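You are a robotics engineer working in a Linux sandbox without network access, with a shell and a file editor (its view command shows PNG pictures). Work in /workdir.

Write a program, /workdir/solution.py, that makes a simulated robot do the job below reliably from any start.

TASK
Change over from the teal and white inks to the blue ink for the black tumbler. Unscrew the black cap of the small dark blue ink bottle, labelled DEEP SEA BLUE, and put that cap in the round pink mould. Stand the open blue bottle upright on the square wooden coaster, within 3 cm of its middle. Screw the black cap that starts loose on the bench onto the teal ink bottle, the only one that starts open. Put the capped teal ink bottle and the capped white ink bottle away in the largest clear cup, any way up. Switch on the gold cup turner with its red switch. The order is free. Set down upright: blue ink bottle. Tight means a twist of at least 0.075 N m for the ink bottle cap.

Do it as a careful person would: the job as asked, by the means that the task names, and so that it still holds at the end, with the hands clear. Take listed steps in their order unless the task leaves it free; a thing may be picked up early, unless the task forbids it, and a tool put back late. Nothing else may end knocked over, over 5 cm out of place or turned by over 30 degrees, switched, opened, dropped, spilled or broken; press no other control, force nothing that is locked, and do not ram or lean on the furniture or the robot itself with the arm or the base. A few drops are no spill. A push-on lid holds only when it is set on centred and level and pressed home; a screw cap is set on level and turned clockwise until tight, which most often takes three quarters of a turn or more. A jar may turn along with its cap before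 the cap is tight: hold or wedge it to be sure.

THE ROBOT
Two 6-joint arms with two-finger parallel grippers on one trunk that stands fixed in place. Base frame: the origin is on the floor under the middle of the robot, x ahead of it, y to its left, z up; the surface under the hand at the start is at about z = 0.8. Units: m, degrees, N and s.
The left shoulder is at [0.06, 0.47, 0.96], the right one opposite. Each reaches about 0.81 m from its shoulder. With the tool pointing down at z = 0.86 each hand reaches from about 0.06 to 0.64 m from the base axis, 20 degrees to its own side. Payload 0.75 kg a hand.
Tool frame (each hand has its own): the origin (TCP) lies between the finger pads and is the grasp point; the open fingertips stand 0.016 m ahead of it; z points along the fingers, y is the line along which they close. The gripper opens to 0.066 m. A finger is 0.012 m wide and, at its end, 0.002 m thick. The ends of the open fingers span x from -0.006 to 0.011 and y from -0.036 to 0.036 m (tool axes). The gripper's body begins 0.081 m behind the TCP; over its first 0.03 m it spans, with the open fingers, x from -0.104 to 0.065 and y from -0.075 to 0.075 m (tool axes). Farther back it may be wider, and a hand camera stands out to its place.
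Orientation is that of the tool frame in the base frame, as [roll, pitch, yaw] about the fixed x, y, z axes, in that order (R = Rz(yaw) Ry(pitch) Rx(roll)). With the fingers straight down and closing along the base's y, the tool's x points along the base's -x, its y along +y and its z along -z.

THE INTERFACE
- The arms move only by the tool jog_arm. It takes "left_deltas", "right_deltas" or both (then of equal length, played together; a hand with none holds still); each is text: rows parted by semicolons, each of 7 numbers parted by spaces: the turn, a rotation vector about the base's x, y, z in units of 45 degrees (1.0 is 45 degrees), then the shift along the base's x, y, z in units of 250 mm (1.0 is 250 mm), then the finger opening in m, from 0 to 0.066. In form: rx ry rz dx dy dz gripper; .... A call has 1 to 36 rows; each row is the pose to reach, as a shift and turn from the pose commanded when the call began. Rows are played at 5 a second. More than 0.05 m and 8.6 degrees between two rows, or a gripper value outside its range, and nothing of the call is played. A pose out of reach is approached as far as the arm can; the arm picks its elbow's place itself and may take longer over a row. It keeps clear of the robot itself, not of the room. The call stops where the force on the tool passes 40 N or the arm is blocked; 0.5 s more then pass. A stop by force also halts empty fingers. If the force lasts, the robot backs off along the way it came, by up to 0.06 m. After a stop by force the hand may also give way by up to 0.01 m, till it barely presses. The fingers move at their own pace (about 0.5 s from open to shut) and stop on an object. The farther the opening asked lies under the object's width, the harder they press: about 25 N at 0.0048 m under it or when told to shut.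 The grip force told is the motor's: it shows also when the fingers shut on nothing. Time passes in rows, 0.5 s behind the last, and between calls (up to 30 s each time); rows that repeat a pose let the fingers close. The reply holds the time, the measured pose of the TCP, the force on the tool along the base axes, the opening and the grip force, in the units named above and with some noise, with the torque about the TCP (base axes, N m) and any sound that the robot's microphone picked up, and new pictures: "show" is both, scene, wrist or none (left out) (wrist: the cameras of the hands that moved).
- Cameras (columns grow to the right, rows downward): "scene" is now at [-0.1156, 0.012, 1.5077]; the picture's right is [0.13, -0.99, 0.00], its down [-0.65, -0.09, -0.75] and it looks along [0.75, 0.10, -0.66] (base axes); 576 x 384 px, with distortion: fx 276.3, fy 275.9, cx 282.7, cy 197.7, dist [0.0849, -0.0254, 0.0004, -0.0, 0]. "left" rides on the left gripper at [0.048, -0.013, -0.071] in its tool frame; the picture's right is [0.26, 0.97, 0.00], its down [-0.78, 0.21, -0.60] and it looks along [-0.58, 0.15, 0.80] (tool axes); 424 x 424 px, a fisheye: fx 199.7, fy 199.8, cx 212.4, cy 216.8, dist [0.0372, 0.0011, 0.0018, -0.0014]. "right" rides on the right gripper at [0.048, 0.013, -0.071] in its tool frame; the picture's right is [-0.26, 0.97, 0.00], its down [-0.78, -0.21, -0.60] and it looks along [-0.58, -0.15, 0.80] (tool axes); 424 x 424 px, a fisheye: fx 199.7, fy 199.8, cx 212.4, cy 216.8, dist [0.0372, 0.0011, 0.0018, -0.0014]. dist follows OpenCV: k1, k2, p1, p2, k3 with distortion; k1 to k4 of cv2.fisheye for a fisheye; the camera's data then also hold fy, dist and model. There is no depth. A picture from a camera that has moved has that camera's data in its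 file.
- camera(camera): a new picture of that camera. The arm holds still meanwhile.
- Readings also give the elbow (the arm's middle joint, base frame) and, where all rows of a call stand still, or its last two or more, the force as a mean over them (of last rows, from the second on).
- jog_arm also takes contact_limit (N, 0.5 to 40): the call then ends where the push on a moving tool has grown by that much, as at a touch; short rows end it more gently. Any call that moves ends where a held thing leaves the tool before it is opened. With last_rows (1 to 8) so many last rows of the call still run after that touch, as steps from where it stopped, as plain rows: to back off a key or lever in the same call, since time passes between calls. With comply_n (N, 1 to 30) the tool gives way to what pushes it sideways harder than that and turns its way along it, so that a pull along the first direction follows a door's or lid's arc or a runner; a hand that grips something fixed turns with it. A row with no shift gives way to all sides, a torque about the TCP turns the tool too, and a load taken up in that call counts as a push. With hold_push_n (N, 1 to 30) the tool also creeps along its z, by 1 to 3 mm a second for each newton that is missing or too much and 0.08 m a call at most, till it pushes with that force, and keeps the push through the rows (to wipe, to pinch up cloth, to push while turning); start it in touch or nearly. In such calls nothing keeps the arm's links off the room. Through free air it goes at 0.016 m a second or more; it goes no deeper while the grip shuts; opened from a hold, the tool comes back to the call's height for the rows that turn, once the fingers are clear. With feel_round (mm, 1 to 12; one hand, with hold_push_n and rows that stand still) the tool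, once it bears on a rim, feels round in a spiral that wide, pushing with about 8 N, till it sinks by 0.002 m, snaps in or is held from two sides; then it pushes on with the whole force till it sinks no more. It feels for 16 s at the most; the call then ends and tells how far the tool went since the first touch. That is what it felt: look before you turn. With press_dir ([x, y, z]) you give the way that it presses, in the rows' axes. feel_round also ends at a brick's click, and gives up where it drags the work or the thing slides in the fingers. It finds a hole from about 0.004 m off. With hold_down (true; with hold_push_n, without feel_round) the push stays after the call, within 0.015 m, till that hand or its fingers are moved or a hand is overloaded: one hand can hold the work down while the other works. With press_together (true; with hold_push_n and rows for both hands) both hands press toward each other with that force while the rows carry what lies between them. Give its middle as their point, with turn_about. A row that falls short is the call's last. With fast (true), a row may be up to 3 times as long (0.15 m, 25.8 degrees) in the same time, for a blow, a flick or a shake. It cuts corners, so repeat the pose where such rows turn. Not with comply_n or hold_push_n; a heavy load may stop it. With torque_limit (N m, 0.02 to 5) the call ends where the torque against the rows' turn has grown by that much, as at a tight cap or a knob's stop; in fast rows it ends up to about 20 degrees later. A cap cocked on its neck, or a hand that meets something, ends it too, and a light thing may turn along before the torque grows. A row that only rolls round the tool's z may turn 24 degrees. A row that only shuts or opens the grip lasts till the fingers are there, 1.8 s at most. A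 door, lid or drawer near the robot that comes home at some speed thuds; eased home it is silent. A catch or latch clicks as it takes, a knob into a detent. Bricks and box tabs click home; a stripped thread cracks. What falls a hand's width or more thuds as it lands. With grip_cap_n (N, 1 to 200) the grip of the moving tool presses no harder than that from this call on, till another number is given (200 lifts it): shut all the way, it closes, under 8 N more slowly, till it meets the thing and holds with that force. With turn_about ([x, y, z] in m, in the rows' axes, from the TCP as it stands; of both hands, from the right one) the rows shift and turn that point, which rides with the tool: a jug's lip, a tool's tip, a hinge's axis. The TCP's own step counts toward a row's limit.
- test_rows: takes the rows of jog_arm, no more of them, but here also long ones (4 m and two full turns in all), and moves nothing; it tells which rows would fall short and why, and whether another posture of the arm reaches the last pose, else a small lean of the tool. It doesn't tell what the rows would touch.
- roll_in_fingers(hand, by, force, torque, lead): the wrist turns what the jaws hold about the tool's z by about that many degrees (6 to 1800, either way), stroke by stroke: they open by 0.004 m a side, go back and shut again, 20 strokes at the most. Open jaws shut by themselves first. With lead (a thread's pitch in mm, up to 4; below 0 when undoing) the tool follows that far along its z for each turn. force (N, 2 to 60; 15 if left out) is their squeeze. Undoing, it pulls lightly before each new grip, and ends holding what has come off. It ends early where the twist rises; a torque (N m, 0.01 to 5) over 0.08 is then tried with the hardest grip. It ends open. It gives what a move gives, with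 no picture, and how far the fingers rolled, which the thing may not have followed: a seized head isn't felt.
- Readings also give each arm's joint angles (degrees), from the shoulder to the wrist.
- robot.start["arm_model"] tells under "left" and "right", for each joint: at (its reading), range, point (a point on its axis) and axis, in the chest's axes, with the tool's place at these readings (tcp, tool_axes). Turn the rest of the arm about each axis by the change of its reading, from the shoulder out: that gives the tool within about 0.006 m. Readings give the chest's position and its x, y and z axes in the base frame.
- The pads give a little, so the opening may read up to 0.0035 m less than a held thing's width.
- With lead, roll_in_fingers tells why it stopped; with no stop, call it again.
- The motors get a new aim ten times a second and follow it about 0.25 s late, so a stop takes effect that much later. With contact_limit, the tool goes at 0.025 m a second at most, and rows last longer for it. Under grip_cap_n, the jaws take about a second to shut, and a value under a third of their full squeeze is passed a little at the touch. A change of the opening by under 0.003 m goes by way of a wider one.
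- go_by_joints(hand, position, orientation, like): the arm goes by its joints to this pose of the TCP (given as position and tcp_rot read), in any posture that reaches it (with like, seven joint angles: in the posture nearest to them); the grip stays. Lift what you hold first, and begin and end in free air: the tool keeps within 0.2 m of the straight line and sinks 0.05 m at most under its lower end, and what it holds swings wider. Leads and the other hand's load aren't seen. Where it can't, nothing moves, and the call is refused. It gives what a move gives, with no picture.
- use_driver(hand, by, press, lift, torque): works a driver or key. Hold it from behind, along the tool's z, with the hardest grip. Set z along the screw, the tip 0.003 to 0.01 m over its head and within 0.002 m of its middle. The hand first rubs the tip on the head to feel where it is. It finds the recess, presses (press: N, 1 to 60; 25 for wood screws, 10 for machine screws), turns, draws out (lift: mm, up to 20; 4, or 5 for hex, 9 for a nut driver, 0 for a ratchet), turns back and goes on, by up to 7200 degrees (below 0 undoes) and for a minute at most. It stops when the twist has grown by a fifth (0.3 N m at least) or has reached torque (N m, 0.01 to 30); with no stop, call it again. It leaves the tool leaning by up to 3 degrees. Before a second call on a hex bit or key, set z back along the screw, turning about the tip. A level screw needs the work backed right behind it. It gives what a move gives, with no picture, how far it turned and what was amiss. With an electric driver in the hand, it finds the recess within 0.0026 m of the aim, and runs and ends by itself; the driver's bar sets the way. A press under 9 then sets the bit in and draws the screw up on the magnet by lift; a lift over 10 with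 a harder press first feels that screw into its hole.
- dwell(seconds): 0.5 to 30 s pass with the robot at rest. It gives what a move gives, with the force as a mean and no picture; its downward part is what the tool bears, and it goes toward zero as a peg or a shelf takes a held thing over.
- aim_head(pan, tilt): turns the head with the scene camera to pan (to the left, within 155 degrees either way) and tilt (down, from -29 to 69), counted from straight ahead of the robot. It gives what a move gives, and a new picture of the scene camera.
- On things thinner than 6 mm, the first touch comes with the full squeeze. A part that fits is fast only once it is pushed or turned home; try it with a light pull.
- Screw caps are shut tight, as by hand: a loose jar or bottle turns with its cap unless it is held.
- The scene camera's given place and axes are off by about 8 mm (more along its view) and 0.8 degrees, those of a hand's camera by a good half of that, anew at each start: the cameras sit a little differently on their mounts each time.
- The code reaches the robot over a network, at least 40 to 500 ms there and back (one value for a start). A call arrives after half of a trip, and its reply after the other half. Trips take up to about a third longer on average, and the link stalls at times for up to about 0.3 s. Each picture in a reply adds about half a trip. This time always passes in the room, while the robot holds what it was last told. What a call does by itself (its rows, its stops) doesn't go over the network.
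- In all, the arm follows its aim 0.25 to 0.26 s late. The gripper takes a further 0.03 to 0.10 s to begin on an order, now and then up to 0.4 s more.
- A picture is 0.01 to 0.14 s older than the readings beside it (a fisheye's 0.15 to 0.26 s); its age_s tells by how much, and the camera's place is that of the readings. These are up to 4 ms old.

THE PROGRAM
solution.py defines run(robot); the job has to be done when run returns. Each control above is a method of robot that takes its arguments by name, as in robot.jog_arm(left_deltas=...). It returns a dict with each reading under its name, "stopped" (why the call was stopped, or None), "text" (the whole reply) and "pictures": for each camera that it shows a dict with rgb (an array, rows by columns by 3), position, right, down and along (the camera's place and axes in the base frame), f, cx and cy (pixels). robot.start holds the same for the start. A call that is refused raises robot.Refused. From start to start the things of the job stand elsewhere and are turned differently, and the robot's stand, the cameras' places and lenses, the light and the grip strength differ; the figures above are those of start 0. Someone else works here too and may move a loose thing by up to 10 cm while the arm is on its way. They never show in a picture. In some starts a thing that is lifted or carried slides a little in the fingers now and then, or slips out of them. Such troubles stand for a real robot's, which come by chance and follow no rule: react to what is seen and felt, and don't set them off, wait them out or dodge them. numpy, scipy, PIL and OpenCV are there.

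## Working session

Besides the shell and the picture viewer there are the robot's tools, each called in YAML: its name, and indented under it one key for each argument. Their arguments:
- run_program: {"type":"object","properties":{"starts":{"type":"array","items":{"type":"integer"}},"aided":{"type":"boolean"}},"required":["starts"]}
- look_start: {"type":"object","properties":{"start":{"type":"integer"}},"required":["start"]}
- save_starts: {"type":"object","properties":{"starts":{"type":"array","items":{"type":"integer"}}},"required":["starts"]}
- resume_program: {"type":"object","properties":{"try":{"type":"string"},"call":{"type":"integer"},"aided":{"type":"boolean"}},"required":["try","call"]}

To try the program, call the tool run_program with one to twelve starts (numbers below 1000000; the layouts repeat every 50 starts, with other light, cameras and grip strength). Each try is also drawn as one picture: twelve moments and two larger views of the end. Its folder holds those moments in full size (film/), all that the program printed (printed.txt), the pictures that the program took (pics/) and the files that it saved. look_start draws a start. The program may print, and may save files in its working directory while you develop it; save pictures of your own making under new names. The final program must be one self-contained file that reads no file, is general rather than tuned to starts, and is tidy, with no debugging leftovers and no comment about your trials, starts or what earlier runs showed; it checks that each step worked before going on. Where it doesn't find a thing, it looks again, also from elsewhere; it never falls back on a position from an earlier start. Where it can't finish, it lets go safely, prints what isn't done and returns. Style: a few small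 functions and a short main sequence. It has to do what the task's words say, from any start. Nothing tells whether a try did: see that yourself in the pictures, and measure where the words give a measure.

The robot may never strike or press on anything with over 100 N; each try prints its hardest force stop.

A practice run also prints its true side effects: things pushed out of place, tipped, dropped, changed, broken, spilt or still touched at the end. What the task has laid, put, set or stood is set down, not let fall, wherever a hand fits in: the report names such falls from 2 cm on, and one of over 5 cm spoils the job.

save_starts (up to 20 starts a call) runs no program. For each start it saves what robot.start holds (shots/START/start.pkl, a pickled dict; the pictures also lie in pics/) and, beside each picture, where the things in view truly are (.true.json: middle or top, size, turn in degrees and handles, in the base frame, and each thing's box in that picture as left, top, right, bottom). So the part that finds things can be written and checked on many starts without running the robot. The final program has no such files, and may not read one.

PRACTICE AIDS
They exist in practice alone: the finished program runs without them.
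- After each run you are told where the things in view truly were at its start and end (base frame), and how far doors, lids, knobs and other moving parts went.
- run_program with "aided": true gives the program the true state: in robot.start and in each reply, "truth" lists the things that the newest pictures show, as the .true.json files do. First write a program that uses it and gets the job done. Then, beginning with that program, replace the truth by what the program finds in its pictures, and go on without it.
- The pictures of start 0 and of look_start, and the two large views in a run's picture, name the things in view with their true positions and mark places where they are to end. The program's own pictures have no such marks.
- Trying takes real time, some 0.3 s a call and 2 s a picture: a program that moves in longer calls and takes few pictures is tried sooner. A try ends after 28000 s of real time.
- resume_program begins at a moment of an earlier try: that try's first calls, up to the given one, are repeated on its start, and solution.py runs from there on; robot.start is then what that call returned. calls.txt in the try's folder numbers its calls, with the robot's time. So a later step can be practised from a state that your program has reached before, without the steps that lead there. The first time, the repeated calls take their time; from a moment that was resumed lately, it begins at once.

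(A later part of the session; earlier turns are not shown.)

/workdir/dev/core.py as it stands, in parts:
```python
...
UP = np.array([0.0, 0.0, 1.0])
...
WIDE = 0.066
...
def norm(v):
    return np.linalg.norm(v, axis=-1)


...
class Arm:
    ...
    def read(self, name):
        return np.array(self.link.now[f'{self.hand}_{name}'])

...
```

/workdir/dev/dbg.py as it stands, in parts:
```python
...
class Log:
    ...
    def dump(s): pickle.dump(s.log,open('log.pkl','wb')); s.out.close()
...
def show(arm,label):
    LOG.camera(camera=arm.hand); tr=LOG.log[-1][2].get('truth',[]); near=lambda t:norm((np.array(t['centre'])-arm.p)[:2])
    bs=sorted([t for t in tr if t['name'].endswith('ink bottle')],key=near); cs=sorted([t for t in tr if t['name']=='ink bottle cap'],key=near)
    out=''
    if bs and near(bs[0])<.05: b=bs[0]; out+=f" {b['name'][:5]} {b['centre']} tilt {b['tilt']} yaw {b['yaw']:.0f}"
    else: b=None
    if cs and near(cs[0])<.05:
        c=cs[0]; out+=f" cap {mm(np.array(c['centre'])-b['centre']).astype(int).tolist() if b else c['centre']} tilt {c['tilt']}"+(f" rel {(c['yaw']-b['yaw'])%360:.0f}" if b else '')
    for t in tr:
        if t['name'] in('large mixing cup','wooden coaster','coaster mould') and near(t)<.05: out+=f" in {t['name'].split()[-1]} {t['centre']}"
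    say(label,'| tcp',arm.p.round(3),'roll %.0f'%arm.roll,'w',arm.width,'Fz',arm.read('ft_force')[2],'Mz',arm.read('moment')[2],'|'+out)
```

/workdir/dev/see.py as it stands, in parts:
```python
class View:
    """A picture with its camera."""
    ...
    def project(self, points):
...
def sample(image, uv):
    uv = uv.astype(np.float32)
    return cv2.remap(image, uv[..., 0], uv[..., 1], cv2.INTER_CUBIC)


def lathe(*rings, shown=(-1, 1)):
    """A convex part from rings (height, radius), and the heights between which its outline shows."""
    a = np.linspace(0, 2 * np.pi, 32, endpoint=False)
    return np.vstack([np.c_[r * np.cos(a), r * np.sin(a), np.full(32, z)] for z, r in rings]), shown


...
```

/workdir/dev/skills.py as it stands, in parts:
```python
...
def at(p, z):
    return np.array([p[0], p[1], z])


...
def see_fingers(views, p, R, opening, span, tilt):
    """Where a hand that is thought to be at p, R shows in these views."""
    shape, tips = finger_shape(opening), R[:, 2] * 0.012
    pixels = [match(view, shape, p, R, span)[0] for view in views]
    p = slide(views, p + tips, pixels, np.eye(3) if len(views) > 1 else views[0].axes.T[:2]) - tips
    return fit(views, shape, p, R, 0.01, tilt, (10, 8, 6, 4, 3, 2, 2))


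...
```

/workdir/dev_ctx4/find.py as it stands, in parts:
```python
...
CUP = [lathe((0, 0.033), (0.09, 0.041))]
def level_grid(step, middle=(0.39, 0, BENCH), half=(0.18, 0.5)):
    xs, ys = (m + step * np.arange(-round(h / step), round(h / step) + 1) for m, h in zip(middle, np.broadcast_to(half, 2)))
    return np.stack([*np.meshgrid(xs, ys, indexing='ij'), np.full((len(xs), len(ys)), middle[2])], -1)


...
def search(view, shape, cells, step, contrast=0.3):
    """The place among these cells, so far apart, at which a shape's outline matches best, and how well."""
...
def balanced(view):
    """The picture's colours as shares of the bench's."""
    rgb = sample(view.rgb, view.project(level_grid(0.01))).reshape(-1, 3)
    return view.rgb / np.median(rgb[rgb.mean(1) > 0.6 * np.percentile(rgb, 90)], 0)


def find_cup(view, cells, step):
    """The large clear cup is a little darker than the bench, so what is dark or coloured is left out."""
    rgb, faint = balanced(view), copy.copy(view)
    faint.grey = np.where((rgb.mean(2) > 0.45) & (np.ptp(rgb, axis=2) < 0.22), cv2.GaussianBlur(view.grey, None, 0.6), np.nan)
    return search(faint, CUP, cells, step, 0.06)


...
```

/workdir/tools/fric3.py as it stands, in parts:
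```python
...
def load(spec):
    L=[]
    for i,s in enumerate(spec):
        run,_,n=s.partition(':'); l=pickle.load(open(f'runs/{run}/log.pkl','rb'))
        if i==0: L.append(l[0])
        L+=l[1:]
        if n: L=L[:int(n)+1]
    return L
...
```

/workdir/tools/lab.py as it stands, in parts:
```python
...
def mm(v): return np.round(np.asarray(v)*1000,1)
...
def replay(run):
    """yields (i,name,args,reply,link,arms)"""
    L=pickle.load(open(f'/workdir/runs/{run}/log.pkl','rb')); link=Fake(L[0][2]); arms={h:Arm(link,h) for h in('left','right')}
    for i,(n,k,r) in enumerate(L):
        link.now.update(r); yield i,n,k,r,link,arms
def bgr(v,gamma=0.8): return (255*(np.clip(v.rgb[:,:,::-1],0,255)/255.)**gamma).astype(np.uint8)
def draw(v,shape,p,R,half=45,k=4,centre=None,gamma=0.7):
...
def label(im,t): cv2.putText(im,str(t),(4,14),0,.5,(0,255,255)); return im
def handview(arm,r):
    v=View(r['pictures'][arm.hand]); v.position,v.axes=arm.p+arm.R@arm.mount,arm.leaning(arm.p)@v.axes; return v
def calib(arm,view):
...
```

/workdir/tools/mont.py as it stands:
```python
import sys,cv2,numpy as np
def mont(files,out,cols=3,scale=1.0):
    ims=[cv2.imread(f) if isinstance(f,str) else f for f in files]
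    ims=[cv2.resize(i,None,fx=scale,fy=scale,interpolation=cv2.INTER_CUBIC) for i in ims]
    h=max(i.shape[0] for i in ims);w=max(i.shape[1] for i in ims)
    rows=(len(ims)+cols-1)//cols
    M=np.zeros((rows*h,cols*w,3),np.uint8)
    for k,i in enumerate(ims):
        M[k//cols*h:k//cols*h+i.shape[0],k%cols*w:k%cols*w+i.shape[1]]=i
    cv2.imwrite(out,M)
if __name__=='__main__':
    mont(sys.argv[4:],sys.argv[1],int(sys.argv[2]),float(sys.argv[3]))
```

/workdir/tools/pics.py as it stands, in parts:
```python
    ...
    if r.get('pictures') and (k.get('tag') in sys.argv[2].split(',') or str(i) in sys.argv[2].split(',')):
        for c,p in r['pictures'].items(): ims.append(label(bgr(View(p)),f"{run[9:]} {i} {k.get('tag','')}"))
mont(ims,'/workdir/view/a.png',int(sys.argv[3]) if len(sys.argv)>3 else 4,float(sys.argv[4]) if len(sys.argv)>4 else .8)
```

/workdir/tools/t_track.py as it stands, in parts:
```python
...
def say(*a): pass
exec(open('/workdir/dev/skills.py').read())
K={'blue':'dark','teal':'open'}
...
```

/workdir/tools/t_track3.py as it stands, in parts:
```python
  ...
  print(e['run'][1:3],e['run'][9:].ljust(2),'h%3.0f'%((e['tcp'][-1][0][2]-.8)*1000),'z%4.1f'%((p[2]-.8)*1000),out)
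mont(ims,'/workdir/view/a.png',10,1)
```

```bash
cd /workdir/tools; python3 - <<'E'
from lab import *
ims=[]
for run,ids in (('025_start21',(76,77,81)),('025_start16',(4,5,26,33,122))):
  for i,n,k,r,link,arms in replay(run):
    if r.get('pictures') and (i in ids or (run[-2:]=='21' and k.get('tag')=='survey' and 77<i<85)):
        for c,p in r['pictures'].items():
            im=bgr(View(p))
            if c=='scene': im=cv2.resize(im[60:272,110:440],None,fx=2,fy=2,interpolation=cv2.INTER_CUBIC)
            ims.append(label(im,f"{run[9:]} {i} {k.get('tag','')}"))
    if run[-2:]=='21' and i in(74,): print(r['text'][:600]); print(k['right_deltas'].split(';')[7:10])
mont(ims,'/workdir/view/a.png',4,.75)
E
grep -B16 -m1 "caught on" ../runs/025_start21/debug.txt | cut -c1-130 | head -14
```

```text
clock: 102.3
left_position: [0.3015, 0.47, 1.1153]
left_tcp_rot: [179.8, -1.0, 179.8]
left_ft_force: [-1.7, 0.5, -1.9]
left_moment: [0.0, -0.23, -0.03]
left_gripper_width: 0.0341
left_gripper_force: 0.1
left_joint angles: [0.2, -20.7, 0.0, 100.4, -0.2, 101.3, -0.1]
left_elbow: [0.0117, 0.4711, 1.2615]
right_position: [0.3017, -0.2002, 1.0429]
right_tcp_rot: [178.6, 1.1, 126.9]
right_ft_force: [3.6, 6.1, 5.8]
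right_moment: [-0.34, 0.2, -0.06]
right_gripper_width: 0.0
right_gripper_force: 25.7
right_joint angles: [48.9, -0.1, 0.0, 93.5, -1.3, 85.5, 102.1]
right_elbow: [0.0965, -0.4271, 1.2604]
r
[' 0.030670 -0.022183 -0.036293 -0.011667 -0.010852 0.729133 0.000000', ' 0.030670 -0.022183 -0.036293 -0.011667 -0.010852 0.729133 0.000000', ' 0.015301 -0.009850 -0.036486 -0.008858 -0.009660 0.705145 0.000000']
[188 276s]   track drift [ 0.1 -0.   0. ] off [ 1.  -1.1 91.7] 0.87
[195 288s] search cap [0.3218 0.0278 0.8   ] 1.0
[198 291s] search cap [0.3195 0.0278 0.8   ] 1.0
[200 293s] locate [0.3192 0.0319 0.7939] seen lean [-1.1 -1.  -0. ] score 1.0 dark True ('true', [0.8, -1.9])
[203 298s]   track drift [ 1.  -1.9 -0.3] off [-0.3  0.8 54.8] 0.99
[205 300s]   track drift [ 0.2 -0.3 -0.1] off [ 0.5 -0.5 31. ] 0.98
[207 302s]   track drift [-0.2 -0.1  0.1] off [-0.4 -0.7 21.6] 0.95
[209 304s]   track drift [ 0.2 -0.1  0.2] off [ 0.4 -1.6 19.8] 0.96
[211 306s]   track drift [-0.1  0.2  0.1] off [ 0.5 -1.2 19. ] 0.96
[212 308s] take cap roll -160 width 0.0204 foot [ 1.1  0.  19. ] force 32.5
[213 308s] taken | tcp [0.32  0.031 0.818] roll -159 w 0.0204 Fz -0.3 Mz 0.01 | cap [0.32, 0.03, 0.817] tilt 0
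[220 319s]   track drift [-0.4  0.2 -0. ] off [  2.5  -0.9 134.2] 0.95
[222 321s]   track drift [ 0.1 -0.7  0. ] off [  1.2  -0.9 134.6] 1.0
[226 329s] pushed [ 2.3 -4.9 69.5] | tcp [ 0.265 -0.014  0.887] roll -159 w 0.0199 Fz 23.8 Mz -0.05 | teal  [0.263, -0.009, 0.843]
```

View /workdir/view/a.png

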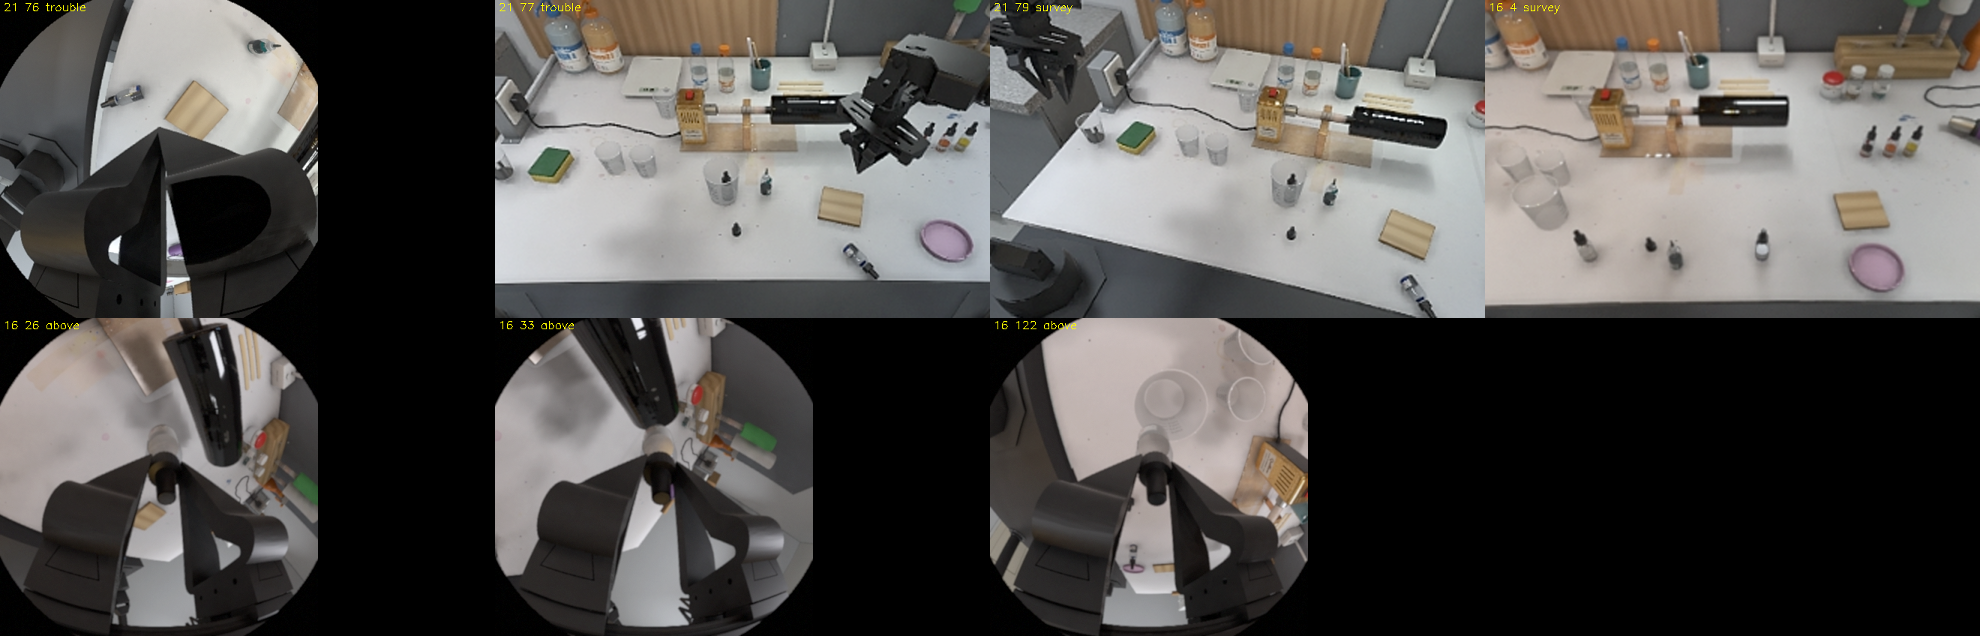

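```bash
cd /workdir/tools; cat > g_cup.py <<'E'
from lab import *
def say(*a): pass
exec(open('/workdir/dev/skills.py').read())
H=[];S=[]
for run in sorted(os.listdir('/workdir/runs')):
  if run[:3] not in sys.argv[1].split(','): continue
  cal=set(); cup=None; seen=set()
  for i,n,k,r,link,arms in replay(run):
    for t in r.get('truth',[]):
        if t['name']=='large mixing cup': cup=at(t['centre'],.8)
    t=k.get('tag')
    if t=='survey' and (k['pan'],i>100) not in seen and i<400:
        seen.add((k['pan'],i>100)); S.append((run,i,View(r['pictures']['scene']),cup))
    if n!='camera' or k['camera']!='left': continue
    a=arms['left']
    if not cal:
        cal.add(1); p,_,sc=see_fingers([handview(a,r)],a.p,a.R,WIDE,26,.01); a.mount=a.mount+(a.p-p)@a.R
    if t in('above','cup'): H.append((run,i,t,handview(a,r),k['p'],cup))
pickle.dump((H,S),open('/workdir/view/cups.pkl','wb')); print(len(H),len(S))
E
python3 g_cup.py 022,023,024,025; cat > t_cup4.py <<'E'
from lab import *
H,S=pickle.load(open('/workdir/view/cups.pkl','rb'))
def rim(view,p):
    best=0
    ring=lathe((0.09,0.0405))[0]; uv=view.project(p+ring); n=uv-view.project(p+UP*.09); n/=norm(n)[:,None]
    t=np.arange(-5,5.1,.5); g=sample(cv2.GaussianBlur(view.grey,None,.6),uv[:,None]+n[:,None]*t[:,None])
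    ridge=(g[:,5:-5]-np.maximum(g[:,:-10],g[:,10:]))/(g[:,5:-5]+30)
    return np.clip(ridge.max(1)/.02,0,1).mean()
for run,i,t,v,p,cup in H:
    if t!='above': continue
    cells=level_grid(.03,p,.12).reshape(-1,3); d=norm(cells-cup); out=''
    for m in (d<.035,d>.07):
        if m.any():
            q,s=find_cup(v,cells[m],.03); out+=' | %3.0f s%.2f r%.2f'%(norm(q-cup)*1000,s,rim(v,q))
        else: out+=' |'+' '*16
    print(run[1:3],run[9:].ljust(2),str(i).ljust(3),out,end='\n' if (c:=globals().get('c',0)+1)%2==0 else '    ')
E
python3 t_cup4.py
```

```text
216 74
22 0  24   |   7 s0.87 r0.71 |  86 s0.38 r0.26    22 1  28   |  12 s0.87 r0.73 | 108 s0.45 r0.47
22 1  218  |  12 s0.87 r0.29 | 164 s0.37 r0.33    22 2  24   |   5 s0.93 r0.78 |  90 s0.44 r0.34
22 3  24   |   8 s0.90 r0.63 |  94 s0.45 r0.26    22 4  29   |   5 s0.84 r0.72 | 109 s0.46 r0.31
22 4  224  |   6 s0.95 r0.40 | 147 s0.28 r0.18    22 6  26   |   1 s0.93 r0.80 |  91 s0.40 r0.40
22 7  34   |                 | 362 s0.46 r0.23    22 7  37   |                 | 360 s0.39 r0.10
22 8  30   |   7 s1.00 r0.82 | 115 s0.43 r0.43    23 10 27   |   4 s0.90 r0.81 |  79 s0.37 r0.40
23 11 30   |  10 s1.00 r0.68 | 127 s0.50 r0.27    23 11 218  |   9 s1.00 r0.57 | 124 s0.47 r0.22
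23 12 27   |  12 s0.91 r0.68 | 203 s0.40 r0.02    23 13 26   |   4 s0.92 r0.58 |  93 s0.47 r0.26
23 2  25   |   5 s0.91 r0.78 |  90 s0.44 r0.32    23 3  25   |   8 s0.92 r0.56 |  96 s0.49 r0.27
23 3  240  |   2 s0.93 r0.09 | 130 s0.54 r0.23    23 6  29   |   3 s0.89 r0.88 |  97 s0.41 r0.37
23 6  208  |   1 s0.97 r0.30 | 169 s0.30 r0.43    23 7  28   |   1 s0.98 r0.46 | 135 s0.52 r0.49
23 7  31   |   2 s0.89 r0.52 |  95 s0.39 r0.47    23 8  28   |   7 s1.00 r0.76 | 108 s0.41 r0.33
23 8  224  |  10 s0.98 r0.53 | 129 s0.23 r0.31    23 9  30   |  12 s1.00 r0.52 | 103 s0.40 r0.37
23 9  33   |  18 s0.27 r0.28 | 170 s0.35 r0.25    24 14 29   |  12 s0.91 r0.36 |  91 s0.41 r0.33
24 15 31   |  12 s0.89 r0.45 |  85 s0.44 r0.21    24 15 256  |   6 s1.00 r0.52 | 163 s0.39 r0.24
24 2  25   |   4 s0.88 r0.70 |  89 s0.44 r0.29    24 6  26   |   3 s0.91 r0.90 |  91 s0.44 r0.42
24 6  212  |   2 s0.96 r0.21 | 168 s0.36 r0.45    25 14 29   |  12 s0.93 r0.37 |  91 s0.40 r0.38
25 14 266  |   9 s0.83 r0.12 | 129 s0.45 r0.28    25 16 26   |                 | 435 s0.54 r0.11
25 16 29   |                 | 457 s0.52 r0.14    25 16 33   |                 | 462 s0.59 r0.07
25 16 35   |                 | 463 s0.61 r0.12    25 16 76   |                 | 429 s0.56 r0.11
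25 16 80   |                 | 456 s0.54 r0.19    25 16 83   |                 | 466 s0.46 r0.30
25 16 122  |   6 s0.85 r0.56 |  95 s0.46 r0.21    25 16 125  |   5 s0.87 r0.40 |  96 s0.46 r0.24
25 16 335  |                 | 468 s0.48 r0.20    25 16 377  |                 | 469 s0.51 r0.22
25 16 381  |                 | 423 s0.21 r0.24    25 16 419  |   5 s0.96 r0.34 | 146 s0.45 r0.32
25 17 26   |   5 s0.89 r0.76 |  94 s0.43 r0.46    25 17 249  |   6 s1.00 r0.57 | 148 s0.31 r0.18
25 18 26   |   4 s0.89 r0.71 |  73 s0.35 r0.36    25 18 266  |   2 s0.96 r0.48 | 136 s0.31 r0.31
25 19 25   |   3 s0.87 r0.37 |  93 s0.46 r0.27    25 19 221  |   2 s1.00 r0.49 | 155 s0.56 r0.28
25 2  25   |   5 s0.89 r0.74 |  88 s0.44 r0.38    25 2  257  |   7 s0.98 r0.39 | 116 s0.25 r0.34
25 20 25   |   2 s0.93 r0.71 |  79 s0.41 r0.35    25 20 28   |   0 s0.89 r0.73 |  96 s0.42 r0.44
25 20 303  |   1 s1.00 r0.18 | 175 s0.49 r0.51    25 21 29   |   3 s0.96 r0.73 |  66 s0.46 r0.23
25 21 32   |   4 s0.88 r0.79 | 117 s0.39 r0.15    25 21 338  |   6 s1.00 r0.64 | 176 s0.44 r0.37
```

```bash
cd /workdir/tools; cat > t_cup5.py <<'E'
from lab import *
H,S=pickle.load(open('/workdir/view/cups.pkl','rb'))
ims=[]
for run,i,t,v,p,cup in H:
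    if run=='023_start9': ims.append(label(draw(v,CUP,cup,np.eye(3),150,1),f'{i} {cup} ')); print(i,t,p,cup,v.position)
sc=[]
for run,i,t,v,p,cup in H:
    if t=='cup' and run[:3]>'023':
        q,s=find_cup(v,level_grid(.01,p,.01),.01); sc.append((round(s,2),run[1:],i))
print(sorted(sc)[:8])
for run,i,v,cup in S:
    cells=level_grid(.04).reshape(-1,3); cells=cells[norm((cells-[.06,.47,.8]))<.61]; d=norm(cells-cup)
    q,s=find_cup(v,cells[d<.06],.04); q2,s2=find_cup(v,cells[d>.1],.04)
    if s<s2+.15: print(run,i,'true %.0f %.2f'%(norm(q-cup)*1000,s),'false',q2[:2].round(2),'%.2f'%s2); ims.append(draw(v,CUP,q,np.eye(3),50,3))
mont(ims[:12],'/workdir/view/a.png',6,1)
E
python3 t_cup5.py
```

```text
30 above [0.379 0.238 0.8  ] [0.388 0.257 0.8  ] [0.3807 0.2471 1.0625]
33 above [0.3284 0.1599 0.8   ] [0.388 0.257 0.8  ] [0.3299 0.1715 1.0619]
[(np.float64(0.71), '25_start14', 272), (np.float64(0.77), '25_start14', 270), (np.float64(0.82), '25_start14', 283), (np.float64(0.84), '25_start18', 282), (np.float64(0.89), '24_start6', 228), (np.float64(0.89), '25_start18', 272), (np.float64(0.9), '24_start6', 218), (np.float64(0.91), '25_start20', 309)]
022_start7 4 true 29 0.68 false [ 0.36 -0.08] 0.54
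022_start8 73 true 27 0.78 false [0.37 0.11] 0.69
025_start16 4 true 21 0.61 false [0.55 0.07] 0.64
025_start16 51 true 28 0.62 false [0.55 0.07] 0.64
025_start16 100 true 18 0.69 false [0.55 0.06] 0.66
025_start16 145 true 22 0.68 false [0.55 0.06] 0.67
025_start16 352 true 26 0.63 false [0.54 0.07] 0.68
025_start16 397 true 18 0.72 false [0.55 0.06] 0.65
```

View /workdir/view/a.png

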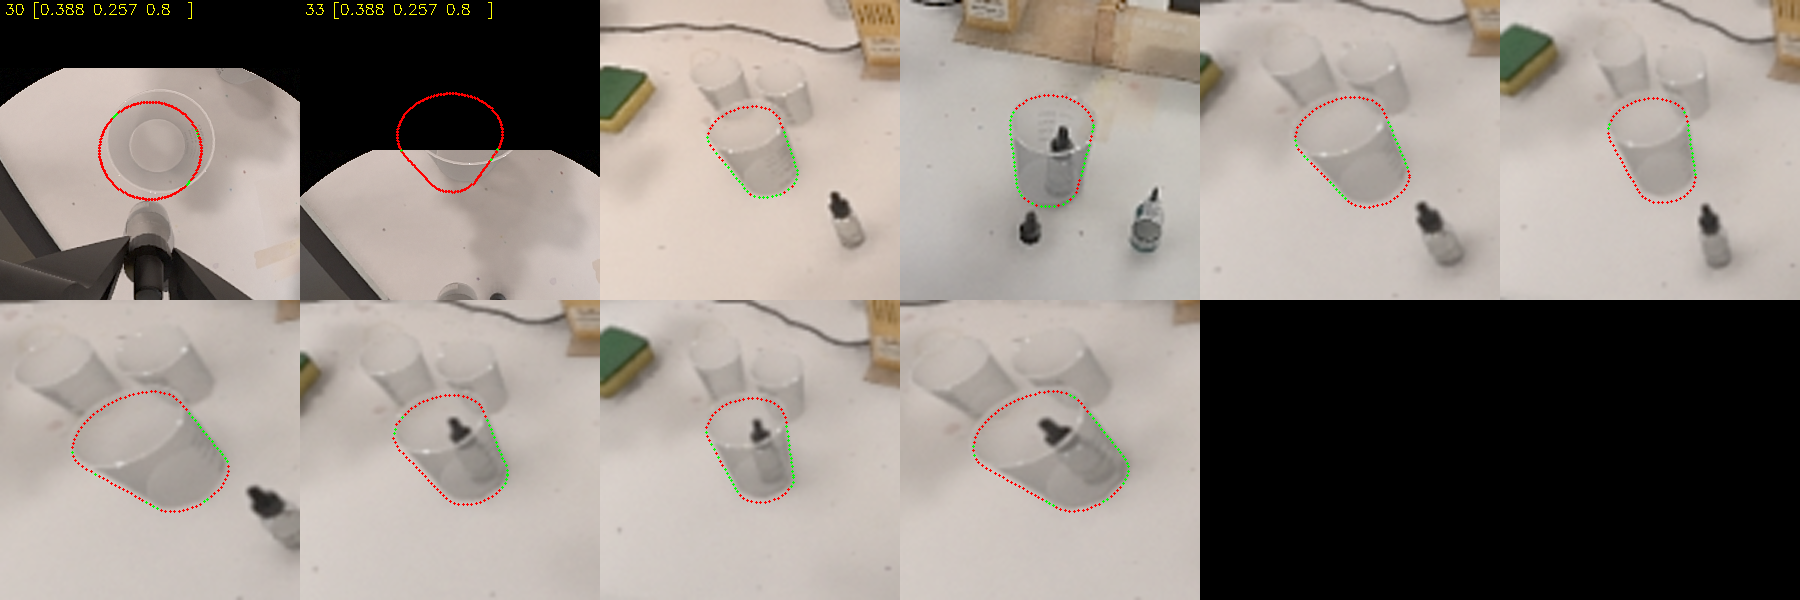

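```bash
cd /workdir/tools; cat > t_cup6.py <<'E'
from lab import *
H,S=pickle.load(open('/workdir/view/cups.pkl','rb'))
S=[s for j,s in enumerate(S) if s[0][:3]!='022' or s[0][-1] in '0147']
def fc(view,cells,step,shape,tint):
    rgb,faint=balanced(view),copy.copy(view); rgb=cv2.GaussianBlur(rgb,None,1)
    faint.grey=np.where((rgb.mean(2)>.45)&(np.ptp(rgb,axis=2)<tint),cv2.GaussianBlur(view.grey,None,.6),np.nan)
    return search(faint,shape,cells,step,.06)
for name,shape,tint in (('full',CUP,.22),('full',CUP,.08),('low',[lathe((0,.033),(.09,.041),shown=(-1,.085))],.22),('low',[lathe((0,.033),(.09,.041),shown=(-1,.085))],.08),('low',[lathe((0,.033),(.09,.041),shown=(-1,.085))],.05)):
    m=[]
    for run,i,v,cup in S:
        cells=level_grid(.04).reshape(-1,3); cells=cells[norm((cells-[.06,.47,.8]))<.68]; d=norm(cells-cup)
        q,s=fc(v,cells[d<.06],.04,shape,tint); q2,s2=fc(v,cells[d>.13],.04,shape,tint); m.append((s-s2,s,s2,norm(q-cup),*q2[:2]))
    m=np.array(sorted(m)); print(name,tint,'true min %.2f false max %.2f err max %.3f'%(m[:,1].min(),m[:,2].max(),m[:,3].max()),'margins',m[:8,0].round(2),'at',m[0,4:].round(2),flush=True)
E
time python3 t_cup6.py
```

```text
full 0.22 true min 0.61 false max 0.77 err max 0.030 margins [-0.04 -0.03 -0.03  0.    0.01  0.02  0.03  0.04] at [0.54 0.07]
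full 0.08 true min 0.11 false max 0.65 err max 0.054 margins [-0.42 -0.4  -0.2  -0.1  -0.01  0.01  0.03  0.08] at [ 0.36 -0.08]
low 0.22 true min 0.96 false max 0.94 err max 0.029 margins [0.04 0.06 0.08 0.09 0.11 0.12 0.14 0.14] at [0.6  0.07]
low 0.08 true min 0.19 false max 0.92 err max 0.065 margins [-0.42 -0.39 -0.32 -0.14 -0.11 -0.04 -0.01  0.03] at [0.48 0.09]
low 0.05 true min 0.00 false max 0.93 err max 0.102 margins [-0.67 -0.63 -0.63 -0.62 -0.62 -0.6  -0.59 -0.57] at [ 0.28 -0.18]
real	1m15.017s
user	1m12.923s
sys	0m2.255s
```

```bash
cd /workdir/tools; cat > t_push.py <<'E'
from lab import *
import re
for run in sorted(os.listdir('/workdir/runs')):
  if run[:3] not in sys.argv[1].split(','): continue
  txt=open(f'/workdir/runs/{run}/debug.txt').read(); P={}
  for m in re.finditer(r'\[(\d+) \d+s\] pushed \[([^\]]*)\]',txt): P[int(m[1])]=np.array(m[2].split(),float)
  hist=[]
  for i,n,k,r,link,arms in replay(run):
    if n=='jog_arm' and 'left_deltas' in k: hist.append(arms['left'].p)
    if i in P:
        print(run[9:].ljust(2),i,*[(mm(h-hist[-1])+P[i]).round(1) for h in hist[-4:]])
E
python3 t_push.py 024,025; grep -hB1 " take " ../runs/025_*/debug.txt | grep -oE "off \[[^]]*\]|take [a-z]*|foot \[ *[-0-9.]*" | paste - - - | awk '{printf "%s   ", $0} NR%3==0{print ""}' | tr -s ' \t' ' '
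```

```text
15 221 [  0.3  -3.1 110.7] [-1.4  0.7 89.7] [ 0.9 -0.9 75.3] [-0.9 -0.3 57.8]
6  174 [ -1.2   2.5 118.2] [ 0.1  0.6 89.8] [ 0.6  0.2 77. ] [ 0.5 -0.3 59.8]
14 227 [  0.9   1.3 115.5] [-0.3  1.2 89.5] [-1.   1.  74.4] [ 0.   1.4 58.2]
16 296 [  0.9  -0.7 118.5] [ 0.5  0.1 92.7] [ 0.2  0.3 75.3] [-0.5  0.7 58.1]
17 212 [  0.6  -1.1 114.5] [-0.6  0.8 91.4] [-0.5  1.3 75.9] [ 0.6  0.9 57.2]
18 230 [  0.5  -0.5 115.6] [-0.8  1.  89.1] [-1.1  1.2 74.6] [ 0.   0.6 56.3]
19 184 [ -0.6   1.1 116.2] [ 0.   0.5 94.1] [-0.8  0.2 76.2] [-0.3  1.1 56.7]
2  219 [ -1.3   0.7 114.7] [-0.8  0.5 89.8] [-0.3  0.3 74.7] [ 0.3 -0.1 57.4]
20 268 [ -0.6   0.7 114.4] [ 0.   0.1 89.5] [-0.3 -0.2 75.7] [ 0.   0.8 57.4]
21 226 [  2.3  -0.8 115.6] [-0.2 -1.3 92.2] [ 0.7 -1.7 76.5] [ 2.3 -4.9 69.5]
21 229 [ 0.7 -1.6 76.5] [ 2.3 -4.8 69.5] [-0.2 -3.6 74.6] [ 1.5 -6.5 68.3]
21 232 [-0.2 -3.6 74.6] [ 1.5 -6.5 68.3] [ 1.2  0.6 78.4] [ 1.5 -2.8 65. ]
21 303 [  1.2  -0.9 120.5] [-0.5  0.2 91.4] [-0.8  0.2 74.9] [ 0.8  0.2 58.2]
off [-0.8 -1.1 73.3] take white foot [ 4.1 off [ 0.5 0.6 76.4] take dark foot [ 2.6 off [-0.8 -0.3 45.8] take open foot [ 2.5 
off [-1. 0.3 19.2] take cap foot [ 2. off [-0.1 -0. 74.9] take white foot [ 2.5 off [ 0.7 0.2 73.3] take white foot [ 2. 
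off [-0.4 -0.6 73.4] take white foot [ 3.2 off [ 0.8 0.3 79.5] take dark foot [ 3.4 off [ 0.1 -0.8 18.3] take cap foot [ 3.3 
off [ 0.4 0.9 73.7] take dark foot [ 3.1 off [ 1.1 0.3 74.3] take dark foot [ 3.6 off [-0.7 0.1 74.4] take white foot [ 2.7 
off [-0.2 -0.5 73.8] take dark foot [ 2.8 off [-0.7 -0.9 44.5] take open foot [ 4.3 off [-0.8 0.2 19.1] take cap foot [ 2. 
off [-0.7 -0.4 74. ] take white foot [ 3.2 off [-0.3 -1.9 76.7] take dark foot [ 5.1 off [ 0.3 0.5 46.5] take open foot [ 8. 
off [-0.9 0.9 17.9] take cap foot [ 3.7 off [ 0.2 0.3 74. ] take white foot [ 2.1 off [-0.6 -1. 75.2] take dark foot [ 4.5 
off [-0.5 -0.2 17.8] take cap foot [ 2.2 off [-0.5 0.5 73.8] take white foot [ 2.6 off [-1.4 -0.2 73.5] take dark foot [ 3.6 
off [-0.3 0.8 45.8] take open foot [ 1.6 off [ 0.3 -1. 19. ] take cap foot [ 1.8 off [-0.3 -0.2 73.9] take white foot [ 2.9 
off [-1.2 -3.1 74. ] take dark foot [ 6.5 off [-0.8 -0.9 74.1] take dark foot [ 3.3 off [ 0. -0.2 45. ] take open foot [ 2.2 
off [ 0.5 -0.4 18.6] take cap foot [ 2. off [-0.7 -0.3 73.4] take white foot [ 3.4 off [ 0. -0.6 73.6] take dark foot [ 3.1 
off [-0.4 -0. 45.9] take open foot [ 8. off [ 0.5 -1.2 19. ] take cap foot [ 1.1 off [ 0. 0.6 18.2] take cap foot [ 2. 
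```

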